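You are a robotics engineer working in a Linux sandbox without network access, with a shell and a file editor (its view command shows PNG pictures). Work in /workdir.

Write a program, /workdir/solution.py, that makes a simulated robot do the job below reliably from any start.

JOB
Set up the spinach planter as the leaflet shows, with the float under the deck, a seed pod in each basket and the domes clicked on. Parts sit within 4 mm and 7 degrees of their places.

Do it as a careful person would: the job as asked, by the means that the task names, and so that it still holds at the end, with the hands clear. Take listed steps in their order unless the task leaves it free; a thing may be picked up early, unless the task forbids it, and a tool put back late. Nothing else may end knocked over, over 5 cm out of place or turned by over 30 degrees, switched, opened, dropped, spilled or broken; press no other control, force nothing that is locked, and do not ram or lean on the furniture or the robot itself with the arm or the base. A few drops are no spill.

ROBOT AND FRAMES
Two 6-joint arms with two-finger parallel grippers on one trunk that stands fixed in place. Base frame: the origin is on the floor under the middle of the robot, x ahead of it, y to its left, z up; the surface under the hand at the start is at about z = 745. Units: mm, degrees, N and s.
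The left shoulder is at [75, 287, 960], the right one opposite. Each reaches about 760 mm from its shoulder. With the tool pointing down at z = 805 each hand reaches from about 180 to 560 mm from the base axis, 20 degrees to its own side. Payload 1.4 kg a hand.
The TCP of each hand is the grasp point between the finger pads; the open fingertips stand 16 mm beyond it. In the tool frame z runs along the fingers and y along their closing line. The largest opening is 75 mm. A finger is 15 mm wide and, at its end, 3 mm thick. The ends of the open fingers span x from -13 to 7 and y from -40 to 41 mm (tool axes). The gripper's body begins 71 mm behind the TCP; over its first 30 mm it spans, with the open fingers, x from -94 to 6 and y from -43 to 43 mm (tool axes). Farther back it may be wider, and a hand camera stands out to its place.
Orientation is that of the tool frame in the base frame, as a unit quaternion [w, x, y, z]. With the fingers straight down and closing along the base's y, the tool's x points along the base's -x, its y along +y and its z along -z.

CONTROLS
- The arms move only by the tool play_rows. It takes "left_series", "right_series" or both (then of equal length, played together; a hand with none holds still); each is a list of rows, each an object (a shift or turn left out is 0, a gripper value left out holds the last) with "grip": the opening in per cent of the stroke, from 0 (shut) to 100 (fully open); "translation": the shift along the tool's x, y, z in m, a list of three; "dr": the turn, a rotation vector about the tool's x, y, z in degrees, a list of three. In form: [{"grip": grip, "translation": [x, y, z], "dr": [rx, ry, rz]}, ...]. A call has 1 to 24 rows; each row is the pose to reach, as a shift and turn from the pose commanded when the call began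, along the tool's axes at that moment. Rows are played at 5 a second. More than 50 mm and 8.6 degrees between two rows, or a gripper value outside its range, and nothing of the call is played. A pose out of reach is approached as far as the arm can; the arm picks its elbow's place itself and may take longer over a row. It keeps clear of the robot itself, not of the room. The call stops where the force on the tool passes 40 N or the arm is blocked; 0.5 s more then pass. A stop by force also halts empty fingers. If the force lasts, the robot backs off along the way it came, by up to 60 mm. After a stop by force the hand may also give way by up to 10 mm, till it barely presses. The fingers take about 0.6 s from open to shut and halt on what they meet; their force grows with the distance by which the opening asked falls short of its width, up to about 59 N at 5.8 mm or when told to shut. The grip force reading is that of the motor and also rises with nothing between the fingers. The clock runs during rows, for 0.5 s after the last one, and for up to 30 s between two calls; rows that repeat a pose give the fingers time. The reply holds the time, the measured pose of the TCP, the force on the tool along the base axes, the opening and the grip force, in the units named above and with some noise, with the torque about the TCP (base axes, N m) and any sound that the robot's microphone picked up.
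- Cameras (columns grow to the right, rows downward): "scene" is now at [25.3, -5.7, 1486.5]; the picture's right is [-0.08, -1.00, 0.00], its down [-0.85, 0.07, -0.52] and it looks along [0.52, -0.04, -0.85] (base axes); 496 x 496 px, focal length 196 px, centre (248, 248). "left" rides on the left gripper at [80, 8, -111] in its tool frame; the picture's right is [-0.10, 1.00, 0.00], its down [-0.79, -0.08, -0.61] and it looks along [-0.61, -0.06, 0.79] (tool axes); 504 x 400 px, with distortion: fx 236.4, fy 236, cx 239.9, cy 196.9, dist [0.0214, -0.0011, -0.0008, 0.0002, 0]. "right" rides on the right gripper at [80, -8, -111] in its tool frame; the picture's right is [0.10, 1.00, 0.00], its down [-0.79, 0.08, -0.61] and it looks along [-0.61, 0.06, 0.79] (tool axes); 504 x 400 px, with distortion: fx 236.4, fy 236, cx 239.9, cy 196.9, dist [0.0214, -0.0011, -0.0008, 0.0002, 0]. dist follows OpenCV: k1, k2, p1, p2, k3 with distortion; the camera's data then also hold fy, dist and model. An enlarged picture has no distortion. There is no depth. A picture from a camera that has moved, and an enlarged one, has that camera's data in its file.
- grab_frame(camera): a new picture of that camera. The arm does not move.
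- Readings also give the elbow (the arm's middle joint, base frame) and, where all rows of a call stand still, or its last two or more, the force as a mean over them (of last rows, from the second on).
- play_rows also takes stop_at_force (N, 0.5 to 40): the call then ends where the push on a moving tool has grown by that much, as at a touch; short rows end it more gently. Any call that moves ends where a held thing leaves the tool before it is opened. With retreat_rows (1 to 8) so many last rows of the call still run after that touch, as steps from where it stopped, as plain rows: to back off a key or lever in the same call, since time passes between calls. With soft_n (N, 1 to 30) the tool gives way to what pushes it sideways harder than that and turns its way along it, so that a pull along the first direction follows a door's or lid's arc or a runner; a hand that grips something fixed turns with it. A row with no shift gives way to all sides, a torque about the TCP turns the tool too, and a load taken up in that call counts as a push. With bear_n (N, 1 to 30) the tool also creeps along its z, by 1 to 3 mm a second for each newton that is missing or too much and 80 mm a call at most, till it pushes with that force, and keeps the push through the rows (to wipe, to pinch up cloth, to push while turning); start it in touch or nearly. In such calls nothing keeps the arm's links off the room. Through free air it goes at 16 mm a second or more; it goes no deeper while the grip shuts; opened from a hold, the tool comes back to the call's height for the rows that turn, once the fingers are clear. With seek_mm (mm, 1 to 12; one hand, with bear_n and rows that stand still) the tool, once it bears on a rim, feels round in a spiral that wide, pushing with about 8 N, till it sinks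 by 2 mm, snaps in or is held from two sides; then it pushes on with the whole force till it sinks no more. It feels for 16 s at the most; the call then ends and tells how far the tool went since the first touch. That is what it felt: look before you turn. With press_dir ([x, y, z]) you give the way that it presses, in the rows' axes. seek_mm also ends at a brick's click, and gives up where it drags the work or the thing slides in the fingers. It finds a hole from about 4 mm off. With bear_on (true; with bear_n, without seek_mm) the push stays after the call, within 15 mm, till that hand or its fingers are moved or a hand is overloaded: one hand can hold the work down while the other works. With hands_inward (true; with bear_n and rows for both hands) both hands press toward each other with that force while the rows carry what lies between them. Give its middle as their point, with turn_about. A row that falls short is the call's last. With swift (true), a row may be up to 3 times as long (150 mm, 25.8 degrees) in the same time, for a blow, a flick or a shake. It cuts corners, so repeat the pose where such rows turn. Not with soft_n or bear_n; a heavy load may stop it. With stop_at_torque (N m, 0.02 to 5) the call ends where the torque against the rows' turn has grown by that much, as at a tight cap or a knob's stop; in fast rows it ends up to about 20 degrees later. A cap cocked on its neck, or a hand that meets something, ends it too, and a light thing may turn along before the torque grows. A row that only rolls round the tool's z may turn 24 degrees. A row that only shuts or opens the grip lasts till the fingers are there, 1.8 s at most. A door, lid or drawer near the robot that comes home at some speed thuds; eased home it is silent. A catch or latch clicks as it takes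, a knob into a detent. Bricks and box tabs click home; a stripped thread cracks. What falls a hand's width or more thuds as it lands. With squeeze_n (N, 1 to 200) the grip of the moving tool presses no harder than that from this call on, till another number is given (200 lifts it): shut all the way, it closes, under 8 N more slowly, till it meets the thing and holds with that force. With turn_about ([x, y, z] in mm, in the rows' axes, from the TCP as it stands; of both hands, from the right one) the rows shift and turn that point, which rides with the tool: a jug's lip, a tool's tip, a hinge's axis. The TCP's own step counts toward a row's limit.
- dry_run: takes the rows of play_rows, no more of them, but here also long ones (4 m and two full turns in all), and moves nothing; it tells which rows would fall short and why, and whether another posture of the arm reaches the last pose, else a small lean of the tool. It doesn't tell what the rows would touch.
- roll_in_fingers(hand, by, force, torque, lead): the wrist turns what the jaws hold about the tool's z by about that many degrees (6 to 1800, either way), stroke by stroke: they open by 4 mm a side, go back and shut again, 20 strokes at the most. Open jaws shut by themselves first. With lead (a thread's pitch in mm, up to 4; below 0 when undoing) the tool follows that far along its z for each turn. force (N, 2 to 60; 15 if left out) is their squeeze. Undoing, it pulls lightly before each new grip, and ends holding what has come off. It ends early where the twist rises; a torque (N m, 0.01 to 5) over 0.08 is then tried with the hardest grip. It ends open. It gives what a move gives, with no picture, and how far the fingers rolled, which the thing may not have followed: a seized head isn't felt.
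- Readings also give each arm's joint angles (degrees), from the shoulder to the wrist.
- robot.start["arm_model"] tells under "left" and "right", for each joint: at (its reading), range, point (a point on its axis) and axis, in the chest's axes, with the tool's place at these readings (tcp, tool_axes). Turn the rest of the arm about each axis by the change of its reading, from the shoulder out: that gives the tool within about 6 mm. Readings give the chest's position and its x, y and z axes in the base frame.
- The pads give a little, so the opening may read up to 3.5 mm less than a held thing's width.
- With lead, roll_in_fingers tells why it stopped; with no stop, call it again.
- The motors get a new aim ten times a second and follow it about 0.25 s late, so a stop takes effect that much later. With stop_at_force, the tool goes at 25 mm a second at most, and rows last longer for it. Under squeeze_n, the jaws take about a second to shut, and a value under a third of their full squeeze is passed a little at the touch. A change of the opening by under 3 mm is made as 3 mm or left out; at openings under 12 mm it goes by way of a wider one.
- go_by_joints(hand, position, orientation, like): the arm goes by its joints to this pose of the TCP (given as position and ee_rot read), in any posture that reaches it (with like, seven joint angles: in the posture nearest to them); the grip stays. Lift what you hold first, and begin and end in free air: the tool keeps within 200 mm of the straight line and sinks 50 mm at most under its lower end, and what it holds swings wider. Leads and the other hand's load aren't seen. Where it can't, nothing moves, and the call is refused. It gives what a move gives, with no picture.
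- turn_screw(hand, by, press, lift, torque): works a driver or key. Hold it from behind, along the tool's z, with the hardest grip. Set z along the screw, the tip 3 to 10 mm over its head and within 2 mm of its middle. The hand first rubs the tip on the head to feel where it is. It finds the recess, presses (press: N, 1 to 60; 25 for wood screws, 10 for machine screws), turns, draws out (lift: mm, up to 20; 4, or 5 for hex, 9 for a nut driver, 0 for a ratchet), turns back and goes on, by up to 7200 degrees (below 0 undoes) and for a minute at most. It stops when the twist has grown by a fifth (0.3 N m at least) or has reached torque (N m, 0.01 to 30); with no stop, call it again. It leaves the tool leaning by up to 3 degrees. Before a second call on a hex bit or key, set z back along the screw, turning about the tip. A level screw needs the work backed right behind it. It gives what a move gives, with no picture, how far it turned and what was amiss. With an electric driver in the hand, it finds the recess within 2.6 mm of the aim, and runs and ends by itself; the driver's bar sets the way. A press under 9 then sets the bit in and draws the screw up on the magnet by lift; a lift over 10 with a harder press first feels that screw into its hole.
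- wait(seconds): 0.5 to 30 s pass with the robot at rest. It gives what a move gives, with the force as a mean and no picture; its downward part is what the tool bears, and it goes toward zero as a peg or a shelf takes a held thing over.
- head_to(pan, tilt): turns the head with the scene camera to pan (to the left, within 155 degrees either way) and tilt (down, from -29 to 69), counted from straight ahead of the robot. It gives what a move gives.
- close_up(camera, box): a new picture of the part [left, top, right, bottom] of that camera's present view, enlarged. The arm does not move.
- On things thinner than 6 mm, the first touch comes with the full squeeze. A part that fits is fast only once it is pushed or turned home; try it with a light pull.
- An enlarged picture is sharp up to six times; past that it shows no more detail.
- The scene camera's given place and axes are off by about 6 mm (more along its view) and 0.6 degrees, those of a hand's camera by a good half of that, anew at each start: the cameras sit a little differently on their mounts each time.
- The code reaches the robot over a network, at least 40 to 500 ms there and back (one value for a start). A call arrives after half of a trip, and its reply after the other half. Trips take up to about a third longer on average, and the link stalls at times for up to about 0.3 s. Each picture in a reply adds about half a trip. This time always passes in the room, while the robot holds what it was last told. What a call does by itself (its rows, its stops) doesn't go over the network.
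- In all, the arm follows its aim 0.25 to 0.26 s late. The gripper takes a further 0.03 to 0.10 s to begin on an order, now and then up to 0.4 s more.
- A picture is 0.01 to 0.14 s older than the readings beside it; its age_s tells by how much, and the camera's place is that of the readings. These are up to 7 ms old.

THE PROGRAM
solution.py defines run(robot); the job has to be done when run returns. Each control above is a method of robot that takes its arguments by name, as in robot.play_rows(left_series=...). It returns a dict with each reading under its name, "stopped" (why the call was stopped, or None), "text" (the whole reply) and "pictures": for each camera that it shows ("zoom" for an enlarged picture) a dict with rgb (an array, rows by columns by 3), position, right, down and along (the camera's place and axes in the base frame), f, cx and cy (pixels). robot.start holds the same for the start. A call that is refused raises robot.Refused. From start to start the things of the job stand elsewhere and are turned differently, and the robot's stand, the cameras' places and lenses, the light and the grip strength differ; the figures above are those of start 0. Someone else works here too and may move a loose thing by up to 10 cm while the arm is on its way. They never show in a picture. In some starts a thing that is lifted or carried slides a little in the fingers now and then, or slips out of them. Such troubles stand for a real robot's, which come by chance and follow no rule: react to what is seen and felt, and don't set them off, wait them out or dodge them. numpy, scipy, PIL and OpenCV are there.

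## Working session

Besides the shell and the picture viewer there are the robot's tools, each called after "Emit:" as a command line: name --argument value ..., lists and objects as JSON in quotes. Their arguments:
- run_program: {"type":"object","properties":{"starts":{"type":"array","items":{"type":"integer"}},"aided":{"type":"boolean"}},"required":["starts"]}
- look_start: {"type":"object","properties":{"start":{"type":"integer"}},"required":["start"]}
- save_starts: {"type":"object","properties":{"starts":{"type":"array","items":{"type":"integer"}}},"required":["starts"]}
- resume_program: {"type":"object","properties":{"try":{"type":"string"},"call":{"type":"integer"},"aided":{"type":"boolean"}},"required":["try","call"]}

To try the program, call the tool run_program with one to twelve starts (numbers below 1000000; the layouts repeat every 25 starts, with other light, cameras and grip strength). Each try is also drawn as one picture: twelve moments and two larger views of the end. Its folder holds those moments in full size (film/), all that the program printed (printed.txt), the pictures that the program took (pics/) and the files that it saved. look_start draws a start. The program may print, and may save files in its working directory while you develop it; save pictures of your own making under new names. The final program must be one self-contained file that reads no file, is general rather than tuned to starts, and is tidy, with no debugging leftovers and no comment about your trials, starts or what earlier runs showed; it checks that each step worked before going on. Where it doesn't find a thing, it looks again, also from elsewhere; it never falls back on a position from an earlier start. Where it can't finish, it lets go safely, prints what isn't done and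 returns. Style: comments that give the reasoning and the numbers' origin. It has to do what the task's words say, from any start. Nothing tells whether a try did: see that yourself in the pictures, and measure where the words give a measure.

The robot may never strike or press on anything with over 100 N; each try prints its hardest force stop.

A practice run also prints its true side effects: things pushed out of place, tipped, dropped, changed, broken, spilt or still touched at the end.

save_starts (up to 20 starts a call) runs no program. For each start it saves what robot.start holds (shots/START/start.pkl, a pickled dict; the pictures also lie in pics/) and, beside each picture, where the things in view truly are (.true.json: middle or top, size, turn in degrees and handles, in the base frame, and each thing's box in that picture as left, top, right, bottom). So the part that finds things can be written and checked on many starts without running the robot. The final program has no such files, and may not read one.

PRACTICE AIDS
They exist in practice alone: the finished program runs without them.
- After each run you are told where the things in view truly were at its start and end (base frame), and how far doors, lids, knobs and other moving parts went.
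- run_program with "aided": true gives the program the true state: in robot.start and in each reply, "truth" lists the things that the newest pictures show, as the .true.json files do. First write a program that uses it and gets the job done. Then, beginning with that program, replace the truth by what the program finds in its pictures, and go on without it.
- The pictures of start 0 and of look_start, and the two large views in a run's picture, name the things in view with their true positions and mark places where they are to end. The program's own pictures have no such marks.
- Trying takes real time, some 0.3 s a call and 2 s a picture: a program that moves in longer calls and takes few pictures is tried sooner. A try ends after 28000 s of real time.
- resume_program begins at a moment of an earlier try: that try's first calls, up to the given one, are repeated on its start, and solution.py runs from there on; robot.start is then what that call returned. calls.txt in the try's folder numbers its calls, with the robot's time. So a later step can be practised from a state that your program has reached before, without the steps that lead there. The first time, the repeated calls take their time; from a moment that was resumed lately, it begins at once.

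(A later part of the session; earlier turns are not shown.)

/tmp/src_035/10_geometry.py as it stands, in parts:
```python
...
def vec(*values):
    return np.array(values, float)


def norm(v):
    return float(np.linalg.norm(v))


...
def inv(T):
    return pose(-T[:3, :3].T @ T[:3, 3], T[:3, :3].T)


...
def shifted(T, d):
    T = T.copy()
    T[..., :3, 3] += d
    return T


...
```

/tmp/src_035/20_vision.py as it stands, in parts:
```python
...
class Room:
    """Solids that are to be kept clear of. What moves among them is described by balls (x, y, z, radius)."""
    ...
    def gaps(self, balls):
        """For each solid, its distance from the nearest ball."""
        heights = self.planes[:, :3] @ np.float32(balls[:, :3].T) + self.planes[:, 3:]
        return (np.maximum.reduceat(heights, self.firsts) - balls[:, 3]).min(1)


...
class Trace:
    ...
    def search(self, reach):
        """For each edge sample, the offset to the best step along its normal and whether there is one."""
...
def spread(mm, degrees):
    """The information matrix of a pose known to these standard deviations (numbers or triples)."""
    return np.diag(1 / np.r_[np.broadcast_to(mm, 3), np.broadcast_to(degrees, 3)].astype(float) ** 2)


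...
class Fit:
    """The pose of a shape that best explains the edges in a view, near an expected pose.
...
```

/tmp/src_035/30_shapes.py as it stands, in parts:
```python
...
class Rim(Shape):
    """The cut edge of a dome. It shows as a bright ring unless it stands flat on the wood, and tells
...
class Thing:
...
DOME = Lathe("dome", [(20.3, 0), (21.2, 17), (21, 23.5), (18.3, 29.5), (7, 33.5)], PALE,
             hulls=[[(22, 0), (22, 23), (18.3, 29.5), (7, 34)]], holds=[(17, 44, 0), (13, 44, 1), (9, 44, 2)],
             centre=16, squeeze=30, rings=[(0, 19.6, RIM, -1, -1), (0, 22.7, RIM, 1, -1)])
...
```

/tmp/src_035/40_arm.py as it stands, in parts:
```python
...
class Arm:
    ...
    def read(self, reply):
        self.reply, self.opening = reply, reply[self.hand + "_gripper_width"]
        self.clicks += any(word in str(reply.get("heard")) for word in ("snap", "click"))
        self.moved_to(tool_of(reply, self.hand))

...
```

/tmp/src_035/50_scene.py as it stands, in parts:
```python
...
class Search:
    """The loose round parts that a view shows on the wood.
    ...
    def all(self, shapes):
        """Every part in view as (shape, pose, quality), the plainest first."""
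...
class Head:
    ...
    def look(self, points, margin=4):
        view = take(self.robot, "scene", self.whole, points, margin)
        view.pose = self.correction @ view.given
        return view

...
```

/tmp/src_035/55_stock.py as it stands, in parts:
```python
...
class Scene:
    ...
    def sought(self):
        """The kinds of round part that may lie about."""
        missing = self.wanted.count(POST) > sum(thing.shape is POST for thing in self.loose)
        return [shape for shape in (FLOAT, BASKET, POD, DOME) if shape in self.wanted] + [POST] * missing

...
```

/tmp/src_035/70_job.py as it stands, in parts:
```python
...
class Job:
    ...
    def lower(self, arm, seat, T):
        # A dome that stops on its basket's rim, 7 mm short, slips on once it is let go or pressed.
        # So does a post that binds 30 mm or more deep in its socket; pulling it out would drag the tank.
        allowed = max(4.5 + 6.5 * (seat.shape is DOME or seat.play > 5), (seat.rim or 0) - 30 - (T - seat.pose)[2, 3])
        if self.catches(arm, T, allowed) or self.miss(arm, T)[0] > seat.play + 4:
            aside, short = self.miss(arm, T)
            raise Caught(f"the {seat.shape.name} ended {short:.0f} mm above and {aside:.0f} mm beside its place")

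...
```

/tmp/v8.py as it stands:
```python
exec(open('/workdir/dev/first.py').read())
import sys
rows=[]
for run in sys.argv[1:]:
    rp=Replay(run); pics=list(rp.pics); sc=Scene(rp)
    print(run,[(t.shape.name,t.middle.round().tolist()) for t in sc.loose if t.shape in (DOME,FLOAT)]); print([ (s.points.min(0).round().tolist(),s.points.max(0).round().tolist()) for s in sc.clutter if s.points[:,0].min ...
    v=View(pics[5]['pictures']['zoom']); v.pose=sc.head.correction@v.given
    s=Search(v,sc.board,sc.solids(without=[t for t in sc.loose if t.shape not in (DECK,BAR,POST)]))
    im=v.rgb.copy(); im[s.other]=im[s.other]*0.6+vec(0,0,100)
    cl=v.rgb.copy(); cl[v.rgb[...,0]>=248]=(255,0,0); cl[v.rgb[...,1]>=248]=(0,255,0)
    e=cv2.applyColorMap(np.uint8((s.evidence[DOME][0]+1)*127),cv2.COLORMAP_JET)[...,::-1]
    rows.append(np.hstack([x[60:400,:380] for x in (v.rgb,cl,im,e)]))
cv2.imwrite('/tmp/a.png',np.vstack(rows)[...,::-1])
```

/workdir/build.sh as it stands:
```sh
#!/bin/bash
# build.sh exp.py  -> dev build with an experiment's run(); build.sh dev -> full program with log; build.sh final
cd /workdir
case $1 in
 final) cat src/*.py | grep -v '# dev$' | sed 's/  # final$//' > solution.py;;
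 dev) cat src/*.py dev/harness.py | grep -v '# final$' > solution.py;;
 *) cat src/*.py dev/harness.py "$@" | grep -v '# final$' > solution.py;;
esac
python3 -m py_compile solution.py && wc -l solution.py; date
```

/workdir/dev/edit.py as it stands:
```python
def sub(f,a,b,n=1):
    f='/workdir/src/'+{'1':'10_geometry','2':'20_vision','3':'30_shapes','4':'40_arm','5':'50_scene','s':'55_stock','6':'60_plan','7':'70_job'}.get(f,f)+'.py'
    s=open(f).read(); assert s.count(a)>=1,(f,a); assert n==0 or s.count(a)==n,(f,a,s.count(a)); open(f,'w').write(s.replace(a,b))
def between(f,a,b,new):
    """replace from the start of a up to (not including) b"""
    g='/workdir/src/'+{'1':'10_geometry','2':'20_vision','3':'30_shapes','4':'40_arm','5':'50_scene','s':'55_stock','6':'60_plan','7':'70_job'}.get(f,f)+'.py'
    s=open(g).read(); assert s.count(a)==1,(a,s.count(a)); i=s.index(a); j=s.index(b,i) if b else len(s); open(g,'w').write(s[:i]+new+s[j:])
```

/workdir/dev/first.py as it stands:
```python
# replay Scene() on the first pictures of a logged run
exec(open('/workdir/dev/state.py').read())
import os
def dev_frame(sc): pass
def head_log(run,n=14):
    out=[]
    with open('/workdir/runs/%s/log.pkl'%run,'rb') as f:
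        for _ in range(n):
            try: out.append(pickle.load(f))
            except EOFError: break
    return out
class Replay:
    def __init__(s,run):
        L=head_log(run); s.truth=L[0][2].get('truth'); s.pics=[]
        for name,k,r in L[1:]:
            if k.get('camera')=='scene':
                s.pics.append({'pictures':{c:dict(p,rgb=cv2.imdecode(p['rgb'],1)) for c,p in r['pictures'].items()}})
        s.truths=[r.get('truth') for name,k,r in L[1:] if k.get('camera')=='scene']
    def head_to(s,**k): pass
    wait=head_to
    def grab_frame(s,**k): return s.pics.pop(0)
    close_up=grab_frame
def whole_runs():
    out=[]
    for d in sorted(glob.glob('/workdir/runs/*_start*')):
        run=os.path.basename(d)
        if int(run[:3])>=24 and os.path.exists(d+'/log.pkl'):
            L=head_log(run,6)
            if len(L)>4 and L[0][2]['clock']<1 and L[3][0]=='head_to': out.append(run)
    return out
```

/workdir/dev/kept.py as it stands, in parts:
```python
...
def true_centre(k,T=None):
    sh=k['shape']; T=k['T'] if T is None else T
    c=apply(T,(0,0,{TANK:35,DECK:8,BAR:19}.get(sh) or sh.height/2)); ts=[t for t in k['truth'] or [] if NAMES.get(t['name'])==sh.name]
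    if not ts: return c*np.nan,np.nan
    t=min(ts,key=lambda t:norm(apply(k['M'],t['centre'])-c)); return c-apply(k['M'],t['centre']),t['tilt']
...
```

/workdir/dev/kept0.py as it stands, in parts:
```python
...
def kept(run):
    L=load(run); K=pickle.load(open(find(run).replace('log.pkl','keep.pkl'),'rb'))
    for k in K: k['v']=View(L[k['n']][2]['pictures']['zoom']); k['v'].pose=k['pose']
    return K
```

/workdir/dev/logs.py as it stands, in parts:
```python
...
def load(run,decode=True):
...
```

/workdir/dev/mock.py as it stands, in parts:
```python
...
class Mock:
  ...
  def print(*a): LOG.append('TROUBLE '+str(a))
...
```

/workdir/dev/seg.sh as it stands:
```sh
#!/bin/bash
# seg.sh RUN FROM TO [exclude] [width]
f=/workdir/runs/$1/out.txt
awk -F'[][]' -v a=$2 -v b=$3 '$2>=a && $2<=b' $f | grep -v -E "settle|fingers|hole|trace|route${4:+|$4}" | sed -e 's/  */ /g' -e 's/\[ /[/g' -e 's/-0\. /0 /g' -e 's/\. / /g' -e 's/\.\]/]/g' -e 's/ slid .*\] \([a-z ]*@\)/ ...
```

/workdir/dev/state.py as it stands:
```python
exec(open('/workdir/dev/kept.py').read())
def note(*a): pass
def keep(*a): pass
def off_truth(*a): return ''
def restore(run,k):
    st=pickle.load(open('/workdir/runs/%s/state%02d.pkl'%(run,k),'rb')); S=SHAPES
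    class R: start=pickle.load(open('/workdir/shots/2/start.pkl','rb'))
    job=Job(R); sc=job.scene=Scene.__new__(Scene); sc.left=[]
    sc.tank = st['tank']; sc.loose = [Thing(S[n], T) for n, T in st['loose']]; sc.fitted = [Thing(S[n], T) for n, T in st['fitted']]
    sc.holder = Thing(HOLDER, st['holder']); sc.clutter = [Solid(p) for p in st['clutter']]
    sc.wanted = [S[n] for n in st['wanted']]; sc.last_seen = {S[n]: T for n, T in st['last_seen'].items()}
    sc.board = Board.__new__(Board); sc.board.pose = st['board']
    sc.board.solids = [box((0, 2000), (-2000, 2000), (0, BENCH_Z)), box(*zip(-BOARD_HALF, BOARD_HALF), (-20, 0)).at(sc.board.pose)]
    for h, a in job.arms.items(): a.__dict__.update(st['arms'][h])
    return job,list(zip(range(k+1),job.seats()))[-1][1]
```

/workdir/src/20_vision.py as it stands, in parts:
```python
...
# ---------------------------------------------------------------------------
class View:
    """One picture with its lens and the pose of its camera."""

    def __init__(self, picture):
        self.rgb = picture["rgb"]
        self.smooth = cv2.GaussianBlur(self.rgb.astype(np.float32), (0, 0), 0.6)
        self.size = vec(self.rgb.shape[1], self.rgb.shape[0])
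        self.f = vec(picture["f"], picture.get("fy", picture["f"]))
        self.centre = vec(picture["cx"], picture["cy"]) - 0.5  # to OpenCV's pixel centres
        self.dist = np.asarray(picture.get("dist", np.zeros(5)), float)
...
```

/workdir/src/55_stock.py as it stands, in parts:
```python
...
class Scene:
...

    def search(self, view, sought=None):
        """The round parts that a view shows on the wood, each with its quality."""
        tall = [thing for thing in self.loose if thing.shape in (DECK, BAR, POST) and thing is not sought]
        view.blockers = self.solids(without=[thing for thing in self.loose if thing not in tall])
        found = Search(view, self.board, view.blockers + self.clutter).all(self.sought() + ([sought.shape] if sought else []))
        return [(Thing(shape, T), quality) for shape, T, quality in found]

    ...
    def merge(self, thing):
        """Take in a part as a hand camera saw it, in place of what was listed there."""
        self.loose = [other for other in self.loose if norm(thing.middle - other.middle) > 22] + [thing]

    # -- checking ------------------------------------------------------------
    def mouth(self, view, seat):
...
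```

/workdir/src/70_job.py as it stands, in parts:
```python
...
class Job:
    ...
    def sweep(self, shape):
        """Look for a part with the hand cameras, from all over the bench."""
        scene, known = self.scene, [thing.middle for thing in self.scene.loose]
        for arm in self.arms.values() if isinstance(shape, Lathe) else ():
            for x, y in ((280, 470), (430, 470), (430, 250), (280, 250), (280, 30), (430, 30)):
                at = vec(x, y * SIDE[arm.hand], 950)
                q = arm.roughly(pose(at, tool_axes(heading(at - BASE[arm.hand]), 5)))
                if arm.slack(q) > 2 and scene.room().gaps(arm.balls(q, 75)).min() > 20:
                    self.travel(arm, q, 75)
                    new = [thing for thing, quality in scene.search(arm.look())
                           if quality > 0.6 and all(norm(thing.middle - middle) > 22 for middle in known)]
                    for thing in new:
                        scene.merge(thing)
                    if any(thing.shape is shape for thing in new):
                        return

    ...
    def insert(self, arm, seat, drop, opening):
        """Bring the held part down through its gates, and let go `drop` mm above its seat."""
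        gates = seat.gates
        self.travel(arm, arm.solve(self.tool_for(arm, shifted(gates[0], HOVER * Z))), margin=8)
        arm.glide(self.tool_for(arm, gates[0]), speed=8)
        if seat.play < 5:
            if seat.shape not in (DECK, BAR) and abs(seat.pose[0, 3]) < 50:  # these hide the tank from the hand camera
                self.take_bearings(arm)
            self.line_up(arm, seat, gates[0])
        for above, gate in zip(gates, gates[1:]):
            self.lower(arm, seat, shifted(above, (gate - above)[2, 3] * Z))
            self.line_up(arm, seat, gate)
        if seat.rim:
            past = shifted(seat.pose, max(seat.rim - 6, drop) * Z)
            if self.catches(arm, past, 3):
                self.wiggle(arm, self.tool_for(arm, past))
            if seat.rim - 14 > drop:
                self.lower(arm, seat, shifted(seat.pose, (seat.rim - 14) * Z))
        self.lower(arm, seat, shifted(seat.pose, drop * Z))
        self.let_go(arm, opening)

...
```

View /tmp/a.png

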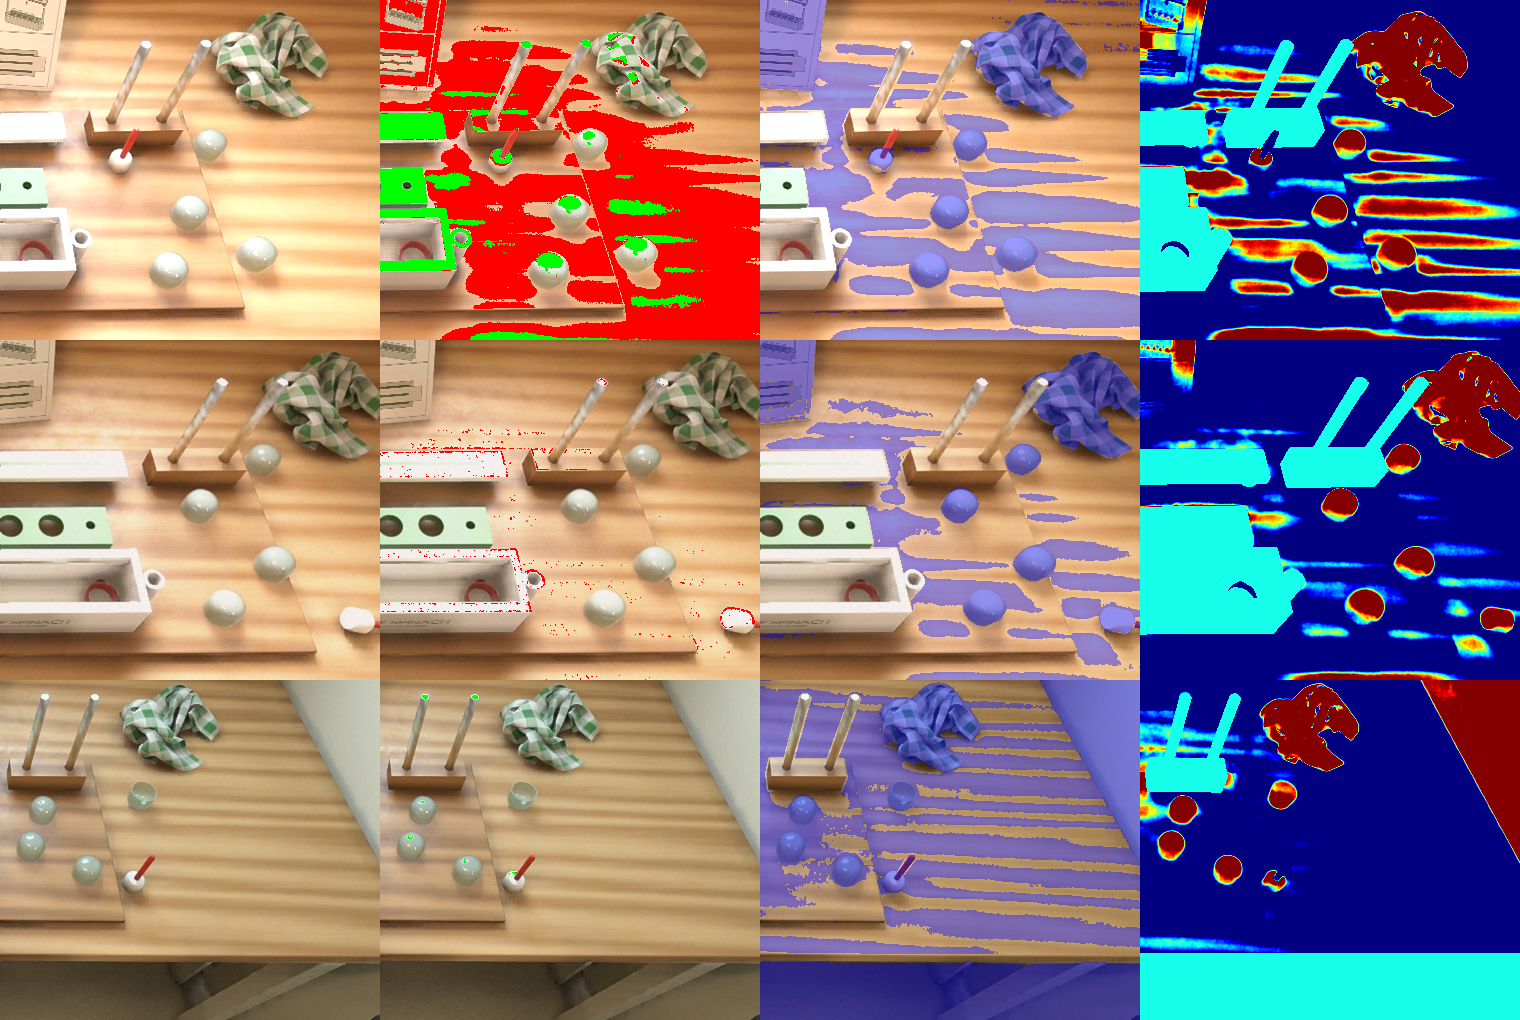

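```bash
cd /workdir && sed -n '/^class Solid/,/^def /p' src/*.py | head -50; sed -n '/^class Room/,/^def /p' src/*.py | head -30; grep -n "\.rgb" src/*.py; sed -n 100,175p src/20_vision.py
```

```text
class Solid:
    """The convex hull of some points: used for hiding and for keeping clear."""

    def __init__(self, points, planes=None):
        self.points = np.asarray(points, float)
        self.planes = np.unique(ConvexHull(self.points).equations.round(4), axis=0) if planes is None else planes

    def at(self, T):
        normals = self.planes[:, :3] @ T[:3, :3].T
        return Solid(apply(T, self.points), np.column_stack([normals, self.planes[:, 3] - normals @ T[:3, 3]]))

    def hides(self, eye, points):
        start = self.planes[:, :3] @ eye + self.planes[:, 3]
        rate = (points - eye) @ self.planes[:, :3].T
        t = -start / np.where(abs(rate) < 1e-9, 1e-9, rate)
        enters = np.where(rate < 0, t, 0.0).max(-1)
        leaves = np.where(rate >= 0, t, 1.0).min(-1)
        return (enters < leaves) & (enters < 1 - 1.5 / np.linalg.norm(points - eye, axis=-1))


def box(xs, ys, zs):
class Room:
    """Solids that are to be kept clear of. What moves among them is described by balls (x, y, z, radius)."""

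    def __init__(self, solids):
        self.planes = np.float32(np.vstack([solid.planes for solid in solids]))
        self.firsts = np.cumsum([0] + [len(solid.planes) for solid in solids[:-1]])

    def gaps(self, balls):
        """For each solid, its distance from the nearest ball."""
        heights = self.planes[:, :3] @ np.float32(balls[:, :3].T) + self.planes[:, 3:]
        return (np.maximum.reduceat(heights, self.firsts) - balls[:, 3]).min(1)


# A tone is a mix of log colours, so that the strength of the light drops out of a step in it.
# It is higher on the part's side of an edge than on the other side.
WHITE = vec(-0.5, 0.0, 1.5)   # white plastic has the blue that wood, deck and shadow lack
GREEN = vec(-2.0, 3.0, -1.0)
RED = vec(1.5, -1.5, 0.0)
DARK = vec(-1.0, -0.3, 0.3)
PALE = vec(-2.5, 1.5, 1.0)    # a clear dome or steel, against the orange of the wood
RIM = vec(-1.5, 2.0, 0.5)     # the cut edge of a dome, which catches the light, against wood
CUT = vec(-1.0, 2.5, 2.5)     # the same against anything
ANY = vec(0, 0, 0)            # an edge whose brighter side is not known


def logs(rgb):
src/20_vision.py:10:        self.rgb = picture["rgb"]
src/20_vision.py:11:        self.smooth = cv2.GaussianBlur(self.rgb.astype(np.float32), (0, 0), 0.6)
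src/20_vision.py:12:        self.size = vec(self.rgb.shape[1], self.rgb.shape[0])
        enters = np.where(rate < 0, t, 0.0).max(-1)
        leaves = np.where(rate >= 0, t, 1.0).min(-1)
        return (enters < leaves) & (enters < 1 - 1.5 / np.linalg.norm(points - eye, axis=-1))


def box(xs, ys, zs):
    return Solid(list(product(xs, ys, zs)))


class Room:
    """Solids that are to be kept clear of. What moves among them is described by balls (x, y, z, radius)."""

    def __init__(self, solids):
        self.planes = np.float32(np.vstack([solid.planes for solid in solids]))
        self.firsts = np.cumsum([0] + [len(solid.planes) for solid in solids[:-1]])

    def gaps(self, balls):
        """For each solid, its distance from the nearest ball."""
        heights = self.planes[:, :3] @ np.float32(balls[:, :3].T) + self.planes[:, 3:]
        return (np.maximum.reduceat(heights, self.firsts) - balls[:, 3]).min(1)


# A tone is a mix of log colours, so that the strength of the light drops out of a step in it.
# It is higher on the part's side of an edge than on the other side.
WHITE = vec(-0.5, 0.0, 1.5)   # white plastic has the blue that wood, deck and shadow lack
GREEN = vec(-2.0, 3.0, -1.0)
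RED = vec(1.5, -1.5, 0.0)
DARK = vec(-1.0, -0.3, 0.3)
PALE = vec(-2.5, 1.5, 1.0)    # a clear dome or steel, against the orange of the wood
RIM = vec(-1.5, 2.0, 0.5)     # the cut edge of a dome, which catches the light, against wood
CUT = vec(-1.0, 2.5, 2.5)     # the same against anything
ANY = vec(0, 0, 0)            # an edge whose brighter side is not known


def logs(rgb):
    return np.log(rgb + 12.0)


def strength(tones, inner, outer):
    """How well steps from one colour to another suit their edges' tones."""
    step, tones = logs(inner) - logs(outer), tones[:, None]
    return np.where(tones.any(-1), (step * tones).sum(-1), np.abs(step).mean(-1))


def edges(points, tangents, outward, tone, weight=1.0):
    """Edge samples as rows of: point, tangent, direction away from the part, tone, weight."""
    columns = [np.broadcast_to(c, (len(points), 3)) for c in (points, tangents, outward, tone)]
    return np.column_stack(columns + [np.full(len(points), weight)])


def line(a, b, outward, tone, step=6.0, weight=1.0):
    a, b = vec(*a), vec(*b)
    n = max(int(norm(b - a) / step), 2)
    return edges(a + (b - a) * ((np.arange(n) + 0.5) / n)[:, None], unit(b - a), outward, tone, weight)


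def circle(centre, radius, tone, side=1.0, n=24, weight=1.0):
    """A level circle; side is 1 where the part lies inside it and -1 for a hole."""
    a = np.linspace(0, 2 * np.pi, n, endpoint=False)
    out = np.column_stack([np.cos(a), np.sin(a), 0 * a])
    return edges(vec(*centre) + radius * out, np.cross(Z, out), side * out, tone, weight)


def rectangle(half_x, half_y, z, tone, side=1.0, trim=2.0):
    """Four level lines; the short ones are sampled more densely so that they count enough."""
    rows = []
    for s in (-1, 1):
        rows.append(line((s * half_x, trim - half_y, z), (s * half_x, half_y - trim, z), s * side * X, tone, 8))
        rows.append(line((trim - half_x, s * half_y, z), (half_x - trim, s * half_y, z), s * side * Y, tone, 4))
    return np.vstack(rows)


class Trace:
    """The edges of a shape at pose T that a view can show."""

    def __init__(self, view, shape, T):
```

```bash
cd /workdir && cat > /tmp/e4.py <<'EOF'
exec(open('/workdir/dev/edit.py').read())
sub('2','''class View:
    """One picture''','''def unclipped(rgb):
    """Sunlit wood is too bright for the red channel. Its red to green is about its green to blue, which restores that."""
    red, green, blue = np.moveaxis(np.float32(rgb), -1, 0)
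    lost = np.maximum(green * np.minimum(green / (blue + 1), 1.8) ** 0.85 - red, 0)
    return np.dstack([red + lost * np.clip((red - 228) / 12, 0, 1), green, blue])


class View:
    """One picture''')
sub('2',"""        self.rgb = picture["rgb"]
        self.smooth = cv2.GaussianBlur(self.rgb.astype(np.float32), (0, 0), 0.6)
        self.size = vec(self.rgb.shape[1], self.rgb.shape[0])
""","""        self.rgb = picture["rgb"]  # dev
        self.smooth = cv2.GaussianBlur(unclipped(picture["rgb"]), (0, 0), 0.6)
        self.size = vec(*self.smooth.shape[1::-1])
""")
sub('s',"""    def search(self, view, sought=None):""","""    def search(self, view, sought=None, everywhere=False):""")
sub('s',"""        found = Search(view, self.board, view.blockers + self.clutter).all(self.sought() + ([sought.shape] if sought else []))
        return [(Thing(shape, T), quality) for shape, T, quality in found]""","""        search = Search(view, self.board, view.blockers + ([] if everywhere else self.clutter))
        return [(Thing(shape, T), quality) for shape, T, quality in search.all(self.sought() + ([sought.shape] if sought else []))]""")
sub('s',"""        self.loose = [other for other in self.loose if norm(thing.middle - other.middle) > 22] + [thing]
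""","""        self.loose = [other for other in self.loose if norm(thing.middle - other.middle) > 22] + [thing]
        self.clutter = [solid for solid in self.clutter if Room([solid]).gaps(np.r_[thing.middle, 0][None]) > 0]
""")
sub('7','''"""Look for a part with the hand cameras, from all over the bench."""''','''"""Look for a part with the hand cameras, from all over the bench and within what was taken for clutter too."""''')
sub('7',"scene.search(arm.look())\n","scene.search(arm.look(), everywhere=True)\n")
EOF
python3 /tmp/e4.py; python3 /tmp/v8.py 035_start91 034_start61 033_start39
```

```text
035_start91 [('float', [462.0, -297.0, 779.0]), ('dome', [375.0, -376.0, 773.0]), ('dome', [291.0, -329.0, 773.0]), ('dome', [318.0, -458.0, 761.0]), ('dome', [495.0, -442.0, 761.0])]
[]
034_start61 [('dome', [538.0, -529.0, 761.0]), ('dome', [450.0, -405.0, 773.0]), ('float', [282.0, -576.0, 760.0]), ('dome', [358.0, -481.0, 773.0]), ('dome', [297.0, -396.0, 773.0])]
[([521.0, 877.0, 745.0], [921.0, 1101.0, 1095.0])]
033_start39 [('float', [362.0, -220.0, 779.0]), ('dome', [540.0, -297.0, 773.0]), ('dome', [459.0, -346.0, 773.0]), ('dome', [534.0, -388.0, 761.0]), ('dome', [470.0, -220.0, 773.0])]
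[]
```

View /tmp/a.png

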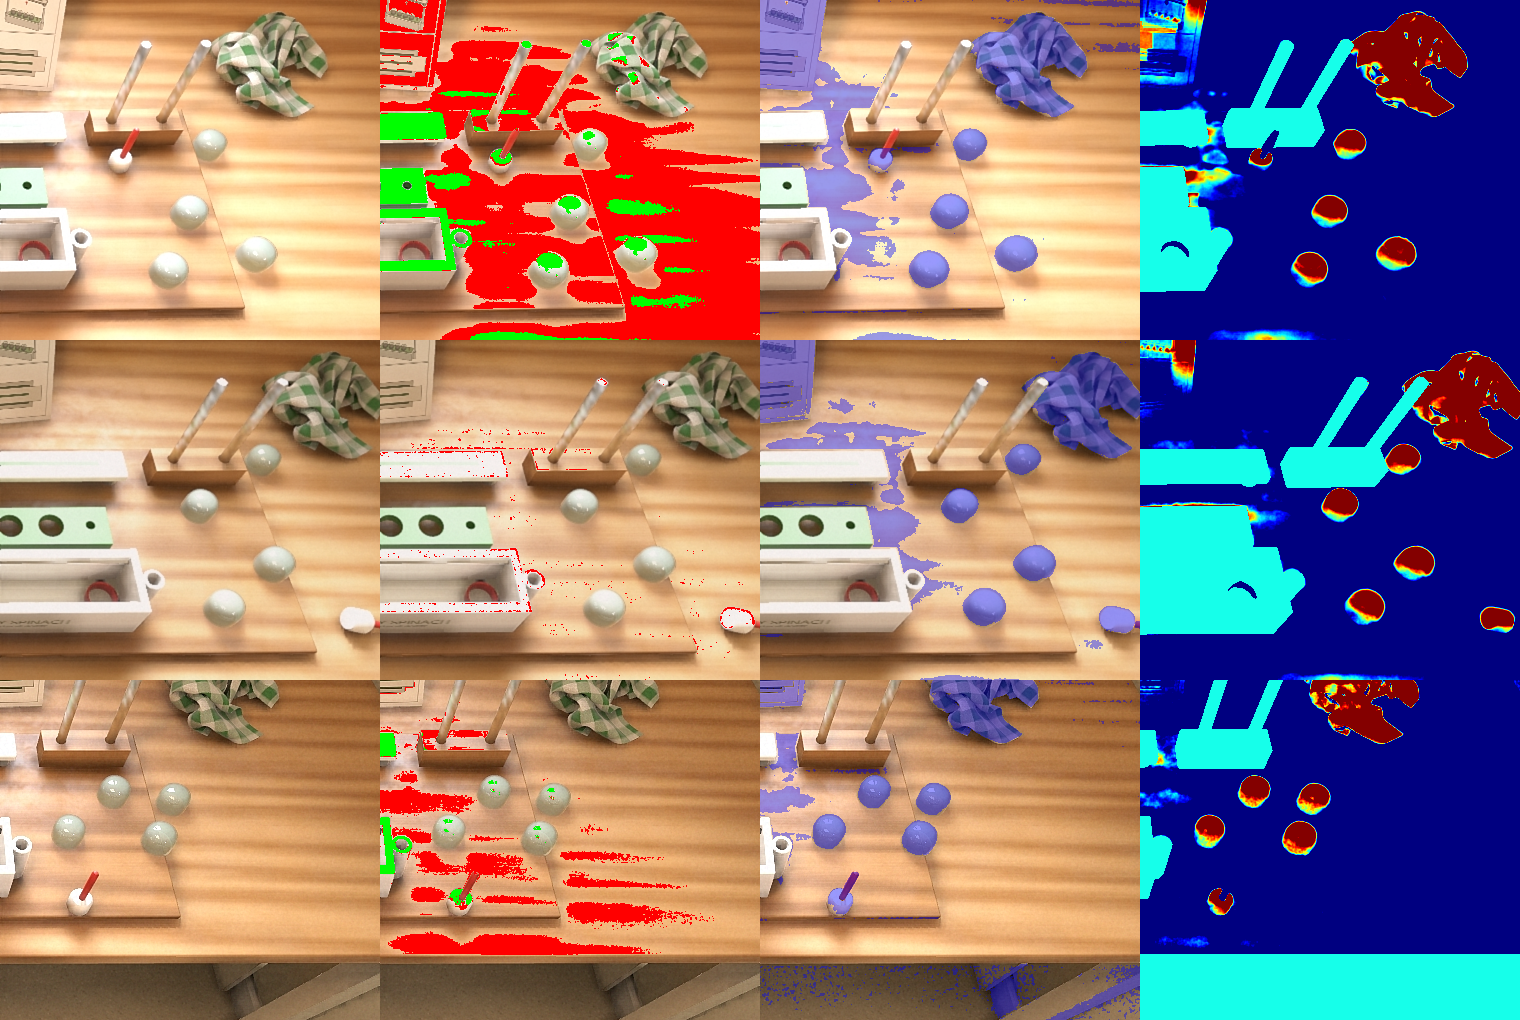

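```bash
cd /workdir && cat > /tmp/v9.py <<'EOF'
exec(open('/workdir/dev/first.py').read())
from multiprocessing import Pool
def one(run):
    cv2.setNumThreads(1); out=[]
    for k in kept(run):
        v=k['v']
        if k['tag'] in ('over','moved') or (v.rgb[...,0]>235).mean()<0.03: continue
        sh=k['shape']; model=Rim(k['held'][1,:2]) if sh is DOME and k['tag']=='held' and k['held'] is not None else sh
        r=[]
        for sm in (cv2.GaussianBlur(np.float32(v.rgb),(0,0),0.6),v.smooth):
            v.smooth=sm; f=Fit(v,model,k['T'],spread(1.5,1),reaches=(5,3,2,2))
            e=true_centre(k,f.pose)[0] if k['M'] is not None else np.full(3,np.nan)
            r+=[f.support,f.weakest,norm(e[:2])]
        out.append((k['tag'],sh.name,run,k['n'],r))
    return out
if __name__=='__main__':
    O=sum(Pool(2).map(one,[r for r in whole_runs() if r[:3] in ('034','035')],1),[])
    import collections
    G=collections.defaultdict(list)
    for t,s,run,n,r in O: G[t,s].append(r)
    for key in sorted(G):
        A=np.array(G[key]); ok=A[:,2]<8
        print(key,len(A),A[:,[0,3]].mean(0),A[:,[1,4]].mean(0),A[ok][:,[2,5]].mean(0) if ok.any() else '', 'worst drop %.2f'%(A[:,3]-A[:,0]).min())
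EOF
time python3 /tmp/v9.py
```

```text
('again', 'basket') 10 [0.91 0.91] [0.63 0.63] [1.41 1.41] worst drop 0.00
('again', 'deck') 14 [1. 1.] [0.98 0.98] [0.64 0.64] worst drop 0.00
('again', 'dome') 35 [0.81 0.82] [0.69 0.7 ] [2.11 2.1 ] worst drop -0.07
('again', 'float') 8 [0.93 0.93] [0.68 0.68] [1.33 1.33] worst drop 0.00
('again', 'light bar') 12 [1. 1.] [1. 1.] [2.41 2.41] worst drop 0.00
('again', 'pod') 8 [0.98 0.98] [0.91 0.91] [1.33 1.33] worst drop 0.00
('again', 'post') 16 [0.79 0.79] [0.56 0.57] [2.33 2.3 ] worst drop -0.04
('bearings', 'tank') 232 [0.76 0.76] [0.4 0.4]  worst drop -0.03
('close', 'basket') 6 [0.87 0.87] [0.52 0.52] [2.39 2.39] worst drop 0.00
('close', 'deck') 14 [0.98 0.98] [0.92 0.93] [0.61 0.61] worst drop -0.01
('close', 'dome') 16 [0.9 0.9] [0.75 0.75] [1.68 1.69] worst drop -0.02
('close', 'float') 8 [0.92 0.92] [0.66 0.66] [1.05 1.05] worst drop 0.00
('close', 'light bar') 13 [1. 1.] [1. 1.] [2.81 2.81] worst drop 0.00
('close', 'pod') 3 [0.98 0.98] [0.89 0.89] [1.88 1.88] worst drop 0.00
('close', 'post') 17 [0.79 0.79] [0.61 0.61] [2.13 2.14] worst drop -0.03
('held', 'basket') 40 [0.83 0.83] [0.45 0.45] [1.2  1.21] worst drop 0.00
('held', 'deck') 135 [0.92 0.91] [0.75 0.75] [0.69 0.68] worst drop -0.05
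('held', 'dome') 49 [0.86 0.86] [0.63 0.63] [1.02 1.02] worst drop -0.02
('held', 'float') 16 [0.9 0.9] [0.68 0.68] [1.78 1.78] worst drop -0.02
('held', 'light bar') 84 [0.93 0.93] [0.82 0.81] [1.48 1.48] worst drop -0.04
('held', 'pod') 33 [0.95 0.95] [0.79 0.79] [1.25 1.26] worst drop -0.02
('held', 'post') 13 [0.82 0.84] [0.59 0.59] [1.69 1.64] worst drop 0.00
('passed', 'dome') 2 [0.65 0.66] [0.5 0.5] [3.81 3.81] worst drop 0.00
('passed', 'pod') 2 [0.88 0.88] [0.78 0.78] [1.99 1.99] worst drop 0.00
('seated', 'basket') 127 [0.6  0.59] [0.45 0.45] [0.61 0.61] worst drop -0.05
('seated', 'deck') 33 [0.54 0.54] [0.41 0.41] [0.6 0.6] worst drop -0.02
('seated', 'float') 35 [0.55 0.55] [0.38 0.38] [1.62 1.62] worst drop -0.04
('seated', 'light bar') 31 [0.6 0.6] [0.49 0.49] [1.01 0.99] worst drop -0.05
('seated', 'post') 54 [0.46 0.46] [0.34 0.34] [0.96 0.96] worst drop -0.04
real	0m31.461s
user	0m56.286s
sys	0m3.271s
```

```bash
cd /workdir && dev/seg.sh 035_start78 485 604 "seated|basket" 170 | head -60; echo; dev/seg.sh 035_start83 562 660 "seated|basket" 190 | head -50
```

```text
[485] ===== 13 dome cpu 135
[489] survey 1.0 dome@[563 -388 761] t177 ERR [160.9 -453.7 -99.9] t0
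[489] plan right 11.5 [563.3 -387.7 761.8] tilt 177 q [-16 65 56 57 -6 105] 64 hold [0 0 17] 170
[491] rim 0.99 71 0.2 0.98 [-0.4 0 1.3 0.5 -1.8 0 ] dome@[562 -385 764] t179 ERR [160 -451 -96.6] t0
[491] again [(1.09, 'dome@[562 -385 763] t178 ERR [159.8 -451.1 -97.9] t0')]
[491] plan right 10.3 [562.4 -385.2 764.4] tilt 179 q [-13 67 50 63 1 107] 64 hold [0 0 17] 180
[493] close 0.79 0.56 82 0.5 [0.4 0 -0.6 -0.5 0.4 0 ] dome@[563 -385 763] t178 ERR [160.2 -451.4 -97.9] t0
[494] reach [0.7 0.7 2.4 -0.1 -0.4 0.3]
[498] grip [-2.3 0.2 -1 0 0 0.2] width 41.6 44
[500] HEARD None stopped in row 17 (right hand): the held thing left the tool; the commanded pose is now the measured one
[507] survey 0.81 dome@[441 -337 766] t90 ERR [38.5 -403.1 -94.7] t0
[507] plan right 9.8 [441.6 -337 766.3] tilt 90 q [-18 31 139 -34 -30 -8] 64 hold [1.9 0 19.3] 40
[509] edges dome 0.51 0.28 40 [7.4 6.7 5.2 -0.3 1.6 0.5] dome@[448 -331 772] t88 ERR [45.9 -396.5 -89 ] t0
[509] again []
[509] PRINT the dome is not where it was seen; trying again
[516] survey 0.81 dome@[441 -337 766] t90 ERR [38.4 -403 -94.7] t0
[516] plan right 11.8 [441.6 -336.9 766.3] tilt 90 q [-18 31 139 -35 -30 -8] 64 hold [1.9 0 19.3] 40
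[518] edges dome 0.52 0.28 40 [6.5 6.2 5.4 -0.2 1.1 -0.2] dome@[447 -331 772] t89 ERR [44.9 -396.7 -89 ] t0
[518] again []
[518] PRINT the dome is not where it was seen; trying again
[525] survey 0.8 dome@[441 -337 766] t90 ERR [38.5 -402.9 -94.7] t0
[525] plan right 13.8 [441.6 -336.8 766.3] tilt 90 q [-18 31 139 -34 -31 -8] 64 hold [1.9 0 19.3] 40
[527] edges dome 0.54 0.33 41 [8.2 7.8 4.2 -0.3 1.8 0.2] dome@[449 -329 771] t88 ERR [46.7 -395.2 -90 ] t0
[527] again []
[527] PRINT the dome is not where it was seen; trying again
[534] survey 0.79 dome@[441 -337 766] t90 ERR [38.4 -402.9 -94.7] t0
[556] plan right 14.0 [441.6 -336.8 766.3] tilt 90 q [-17 32 138 -34 -30 -8] 64 hold [0 0 13] 40
[558] edges dome 0.53 0.36 40 [9.5 6.2 4.4 -0.3 1.8 -0.2] dome@[450 -331 771] t88 ERR [47.9 -396.7 -89.8] t0
[558] again []
[558] PRINT the dome is not where it was seen; trying again
[566] survey 0.79 dome@[441 -337 766] t90 ERR [38.4 -402.9 -94.7] t0
[588] plan right 13.5 [441.6 -336.8 766.3] tilt 90 q [-9 53 78 54 -14 -20] 64 hold [3 0 17] 90
[590] rim 0.83 60 3.2 0.81 [-1.9 0.2 -0.4 -1.7 -24.9 -0.1] dome@[449 -336 769] t142 ERR [46.4 -401.7 -91.9] t0
[590] again [(0.81, 'dome@[444 -335 767] t163 ERR [41.9 -401.5 -94.3] t0')]
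[590] plan right 11.3 [448.3 -336 770.1] tilt 142 q [-2 49 81 51 1 -20] 64 hold [0 0 9] 140
[592] rim 0.76 55 3.9 0.74 [-6.6 -0.4 4.7 -13.6 -31.7 -3.8] dome@[450 -342 769] t145 ERR [47.2 -408 -92.4] t0
[592] again [(0.69, 'dome@[448 -338 761] t180 ERR [45.2 -403.6 -100.1] t0')]
[592] plan right 11.9 [450 -341.6 767.4] tilt 145 q [-9 43 93 37 -3 24] 64 hold [0 0 9] 150
[594] rim 0.65 47 1.4 0.64 [-3.8 -12.3 27.4 -117.4 124.4 50.3] dome@[444 -333 768] t150 ERR [41.7 -398.9 -92.6] t0
[594] again [(0.75, 'dome@[444 -336 770] t26 ERR [41.8 -402 -90.5] t0')]
[594] plan right 2.8 [444.4 -335.7 769.8] tilt 26 q [-18 42 101 36 -16 81] 64 hold [0 0 17] 10
[597] close 0.76 0.46 61 6.7 [-2.2 1.1 1 -0.1 0 0 ] dome@[442 -335 771] t26 ERR [39.7 -400.9 -89.5] t0
[598] reach [-0.3 0.6 0.1 0.1 -0.1 -0.1]
[600] grip [-0.4 0.6 0.4 0.1 -0.1 -0.1] width 42.0 44
[602] SLIDE dome [-351.7 141.7 -1.3] [417.0, 67.0, 861.0] 0
[603] held 0.45 0.07 23 3.7 [-1.8 1.6 3.6 -0.7 -1.6 0.1] dome@[398 9 905] t2 ERR [-4.1 -57 44.4] t0

[562] ===== 14 post cpu 108
[566] plan right 4.2 [616.2 -335.9 857 ] tilt 0 q [-15 46 72 29 -42 -48] 34 hold [0 0 115] 50
[569] edges post 0.81 0.73 38 [-0.9 0.3 0.8 -0.5 -0.8 0 ] post@[614 -335 858] t1 ERR [-0.7 0.9 0.8] t0
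[569] cap 0 0 [0 0 0 0 0 0] post@[616 -336 857] t0 ERR [1.6 -0.3 0 ] t0
[569] again []
[569] plan right 3.5 [613.9 -334.7 857.8] tilt 1 q [-15 45 74 27 -42 -48] 34 hold [0 0 115] 50
[571] close 0.82 0.76 28 0.5 [-0.4 -0.1 0 0.1 0 0 ] post@[614 -335 858] t1 ERR [-1.1 0.7 0.8] t0
[572] reach [-1 1.5 0.5 0.1 0.6 0.1]
[574] grip [0.1 0.7 1.1 -0.2 0.4 0 ] width 12.7 14
[576] SLIDE post [2.2 4.2 -6.1] [411.0, 130.0, 971.0] 1
[578] held 0.65 0.49 15 4.3 [-0.3 3 -0.5 1 0.3 0.1] post@[406 150 943] t1 ERR [1.9 5.3 -1.7] t2
[579] place q [42 47 49 55 -44 -51] (1.9999999999999858, 30)
[582] bearings 0 0 0 [0 0 0 0 0 0] post@[408 146 926] t1 ERR [1.5 4.6 -1.3] t2
[586] lined [0.3 0.1] 0.4
[587] lower [2.8 4.7] [4.3, 3.2, 2.9] post@[411 151 926] t1 ERR [3.6 5.4 -1.3] t1
[588] wiggled [0.7 4 3.9 1 -0.6 0.3] post@[411 153 925] t1 ERR [3.5 6 -1 ] t1
[589] lower [7.9 -0.6] [3.3, 3.5, -0.2] post@[413 153 912] t1 ERR [4.3 5 -0.6] t1
[589] PRINT the post ended -1 mm above and 8 mm beside its place; trying again
[593] held 0.7 0.49 16 0.5 [-0.4 0.2 0 0.2 0.1 0 ] post@[408 147 948] t0 ERR [0.7 4.6 -1.2] t2
[594] place q [42 47 48 56 -43 -52] (2.0000000000000426, 30)
[597] bearings 0 0 0 [0 0 0 0 0 0] post@[406 147 926] t1 ERR [0.6 5 -1.2] t2
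[604] lined [1.3 0.2] 0.4
[606] lined [0.1 -0.3] 0.3
[607] lower [1.8 4.7] [3.2, 2.6, 2.7] post@[410 150 926] t0 ERR [3.2 5.7 -1.3] t1
[608] wiggled [-1.1 2.2 4.8 0.9 -0.2 0 ] post@[409 152 926] t1 ERR [2.7 5.3 -1.1] t1
[609] lower [4.9 11.4] [-3.6, -2.1, 0.3] post@[409 152 924] t1 ERR [3 5.4 -2.7] t0
[609] PRINT the post ended 11 mm above and 5 mm beside its place; trying again
[613] held 0.61 0.47 14 0.3 [-0.1 -0.4 0.1 -0.1 0 0 ] post@[409 147 950] t0 ERR [1.6 3.1 -1.4] t2
[614] place q [42 48 46 57 -43 -52] (2.000000000000014, 30)
[617] bearings 0 0 0 [0 0 0 0 0 0] post@[409 146 927] t1 ERR [1.8 3.9 -0.9] t2
[622] lined [0.3 0 ] 0.4
[623] lower [0.5 4.7] [2.8, 2.4, 2.9] post@[412 149 926] t0 ERR [4.4 4.7 -1.3] t1
[624] wiggled [-0.3 4 2.6 1.2 -0.6 0.4] post@[411 154 924] t1 ERR [3.3 5.1 -0.3] t0
[625] lower [6.9 7.6] [-0.4, 0.5, 1.2] post@[413 153 921] t1 ERR [4.2 4.7 -2.4] t0
[625] PRINT the post ended 8 mm above and 7 mm beside its place; trying again
[629] held 0.57 0.35 13 0.0 [0 0.1 0 0.1 0 0 ] post@[408 147 949] t0 ERR [0.5 5 -2.4] t2
[630] place q [42 47 47 56 -43 -52] (2.0000000000000284, 30)
[633] bearings 0 0 0 [0 0 0 0 0 0] post@[403 148 926] t1 ERR [1.2 3.9 -0.8] t3
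[640] lined [0.8 -2.9] 0.4
[641] lower [1.4 5 ] [4.1, 2.3, 2.4] post@[408 150 926] t0 ERR [2.8 5.4 -1 ] t1
[642] wiggled [-0.8 0.8 5.1 0.6 -0.1 0.1] post@[407 150 926] t1 ERR [2.2 5.8 -0.8] t1
[643] lower [4.5 11.6] [2.8, 0.9, 5.3] post@[408 152 925] t1 ERR [2.6 6.3 -2.4] t1
[643] PRINT the post ended 12 mm above and 5 mm beside its place; trying again
[647] held 0.52 0.33 12 0.9 [-0.2 1 -0.2 0.3 0.1 0 ] post@[409 147 949] t0 ERR [2.4 3.6 -2.2] t2
[648] place q [42 47 47 56 -43 -52] (2.0000000000000426, 30)
[651] bearings 0 0 0 [0 0 0 0 0 0] post@[406 149 926] t1 ERR [0.9 4.2 -1.2] t3
[658] lined [2.3 -0.7] 0.3
```

```bash
cd /workdir && cat > /tmp/e5.py <<'EOF'
exec(open('/workdir/dev/edit.py').read())
sub('7',"""            if seat.rim - 14 > drop:
                self.lower(arm, seat, shifted(seat.pose, (seat.rim - 14) * Z))
""","""            if seat.rim - 14 > drop:  # a post that gets so deep is in its socket, and the hand follows where that leads
                self.lower(arm, seat._replace(play=6), shifted(seat.pose, (seat.rim - 14) * Z))
                aside = (inv(self.scene.tank) @ arm.tool @ arm.held.pose - seat.pose)[:3, 3] * (1, 1, 0)
                seat = seat._replace(pose=shifted(seat.pose, aside * (norm(aside) > 3)))
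""")
EOF
python3 /tmp/e5.py; grep -n "^\[[0-9]*\] lower.*post" runs/03[345]_*/out.txt | awk -F'[][]' '{split($4,a," "); if (a[1]>3.5 && a[2]<4.6) print $1,$2,$4,$8,$10}' | cut -c1-120 | head -20; cp /tmp/first_new.pkl /tmp/first_old.pkl; time python3 /tmp/v3.py new
```

```text
runs/033_start42/out.txt:728: 577  3.7 -0.8 374.  39. 912.   6.6 -12.8   3.1
runs/033_start42/out.txt:729: 578 6.5 1.8 375.  40. 881.   6.7 -12.3   2.8
runs/033_start42/out.txt:753: 602 6.  0.9 375.  39. 880.   6.4 -13.1   1.9
runs/033_start42/out.txt:770: 619 5.4 0.9 376.  39. 880.   6.9 -13.3   0.9
runs/033_start57/out.txt:730: 621 4.6 0.3  616. -248.  884. -1.  -1.7 -2.5
runs/034_start68/out.txt:703: 563  3.6 -1.3 369. 181. 920. -1.1 -3.6 -1.3
runs/034_start68/out.txt:704: 564  3.9 -3.1 369. 181. 910. -2.2 -2.7 -2.1
runs/034_start68/out.txt:705: 565  4.4 -0.3 369. 180. 879. -2.6 -3.4 -2.3
runs/035_start83/out.txt:734: 589  7.9 -0.6 413. 153. 912.  4.3  5.  -0.6
runs/035_start83/out.txt:814: 667 6.9 1.7 411. 155. 915.  2.4  6.  -1.3
runs/035_start83/out.txt:886: 740 5.9 1.6 413. 152. 915.  3.7  5.1 -0.4
runs/035_start83/out.txt:904: 758 5.6 1.3 413. 151. 914.  3.   4.9 -0.7
024_start37 [1, 4, 4, 4, 2] 18
025_start62 [1, 5, 4, 4, 2] 14
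035_start87 [1, 4, 4, 4, 2] 16
035_start91 [1, 4, 3, 4, 2] 60
035_start92 [1, 4, 3, 4, 2] 81
real	4m56.008s
user	9m31.020s
sys	0m13.350s
```

```bash
cd /workdir && for r in 91 92; do grep "survey" runs/035_start$r/out.txt | grep "^\[10\]" | grep "pod\|basket" | cut -c1-90; done; python3 - <<'EOF'
import pickle,numpy as np
B=dict(pickle.load(open('/tmp/first_new.pkl','rb')))
for r in ('035_start91','035_start92'): print([(n,m.round().tolist(),round(t)) for n,m,t in B[r][2] if n in('pod','basket')])
EOF
```

```text
[10] survey 0.9 pod@[389. 219. 788.] t0 ERR [-0.1  0.5 -0.1] t0
[10] survey 0.89 pod@[483. 241. 788.] t0 ERR [-0.2  0.1 -0.1] t0
[10] survey 0.89 basket@[216. 205. 772.] t0 ERR [-0.5  0.9 -0. ] t0
[10] survey 0.86 pod@[445. 335. 788.] t0 ERR [-0.2  0.1 -0.1] t0
[10] survey 0.85 basket@[300. 239. 784.] t0 ERR [-0.2  0.7  0.2] t0
[10] survey 0.78 basket@[327. 340. 784.] t0 ERR [-0.2  0.5  0.3] t0
[10] survey 0.77 basket@[583. 299. 763.] t75 ERR [-0.1 -0.5  0.3] t75
[10] survey 0.87 basket@[621. 253. 784.] t0 ERR [3.3 4.7 0.4] t0
[10] survey 0.86 basket@[477. 293. 772.] t0 ERR [1.2 4.3 0.4] t0
[10] survey 0.86 pod@[539. 284. 776.] t1 ERR [ 2.3  4.9 -0.2] t0
[10] survey 0.84 basket@[312. 221. 784.] t1 ERR [-0.9  2.5  0.3] t0
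[10] survey 0.82 basket@[396. 256. 784.] t0 ERR [-0.1  3.3  0.4] t0
[10] survey 0.81 pod@[341. 112. 788.] t1 ERR [-0.7  1.5 -0.1] t0
[10] survey 0.8 pod@[550. 210. 788.] t1 ERR [ 2.2  3.7 -0.1] t0
[('pod', [389.0, 219.0, 792.0], 0), ('pod', [483.0, 241.0, 792.0], 0), ('basket', [216.0, 205.0, 780.0], 0), ('pod', [445.0, 335.0, 792.0], 0), ('basket', [300.0, 239.0, 793.0], 0), ('basket', [327.0, 340.0, 793.0], 0), ('basket', [591.0, 299.0, 765.0], 75)]
[('basket', [621.0, 253.0, 793.0], 0), ('basket', [477.0, 293.0, 781.0], 0), ('pod', [539.0, 284.0, 780.0], 1), ('basket', [312.0, 221.0, 793.0], 1), ('basket', [396.0, 256.0, 793.0], 0), ('pod', [341.0, 112.0, 792.0], 1), ('pod', [550.0, 210.0, 792.0], 1)]
```

```bash
cd /workdir && rm -rf /tmp/src_036 && cp -r src /tmp/src_036 && ./build.sh dev && timeout 500 python3 dev/mock.py 2 | tail -1
```

```text
2660 solution.py
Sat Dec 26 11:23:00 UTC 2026
263 1982 56
```

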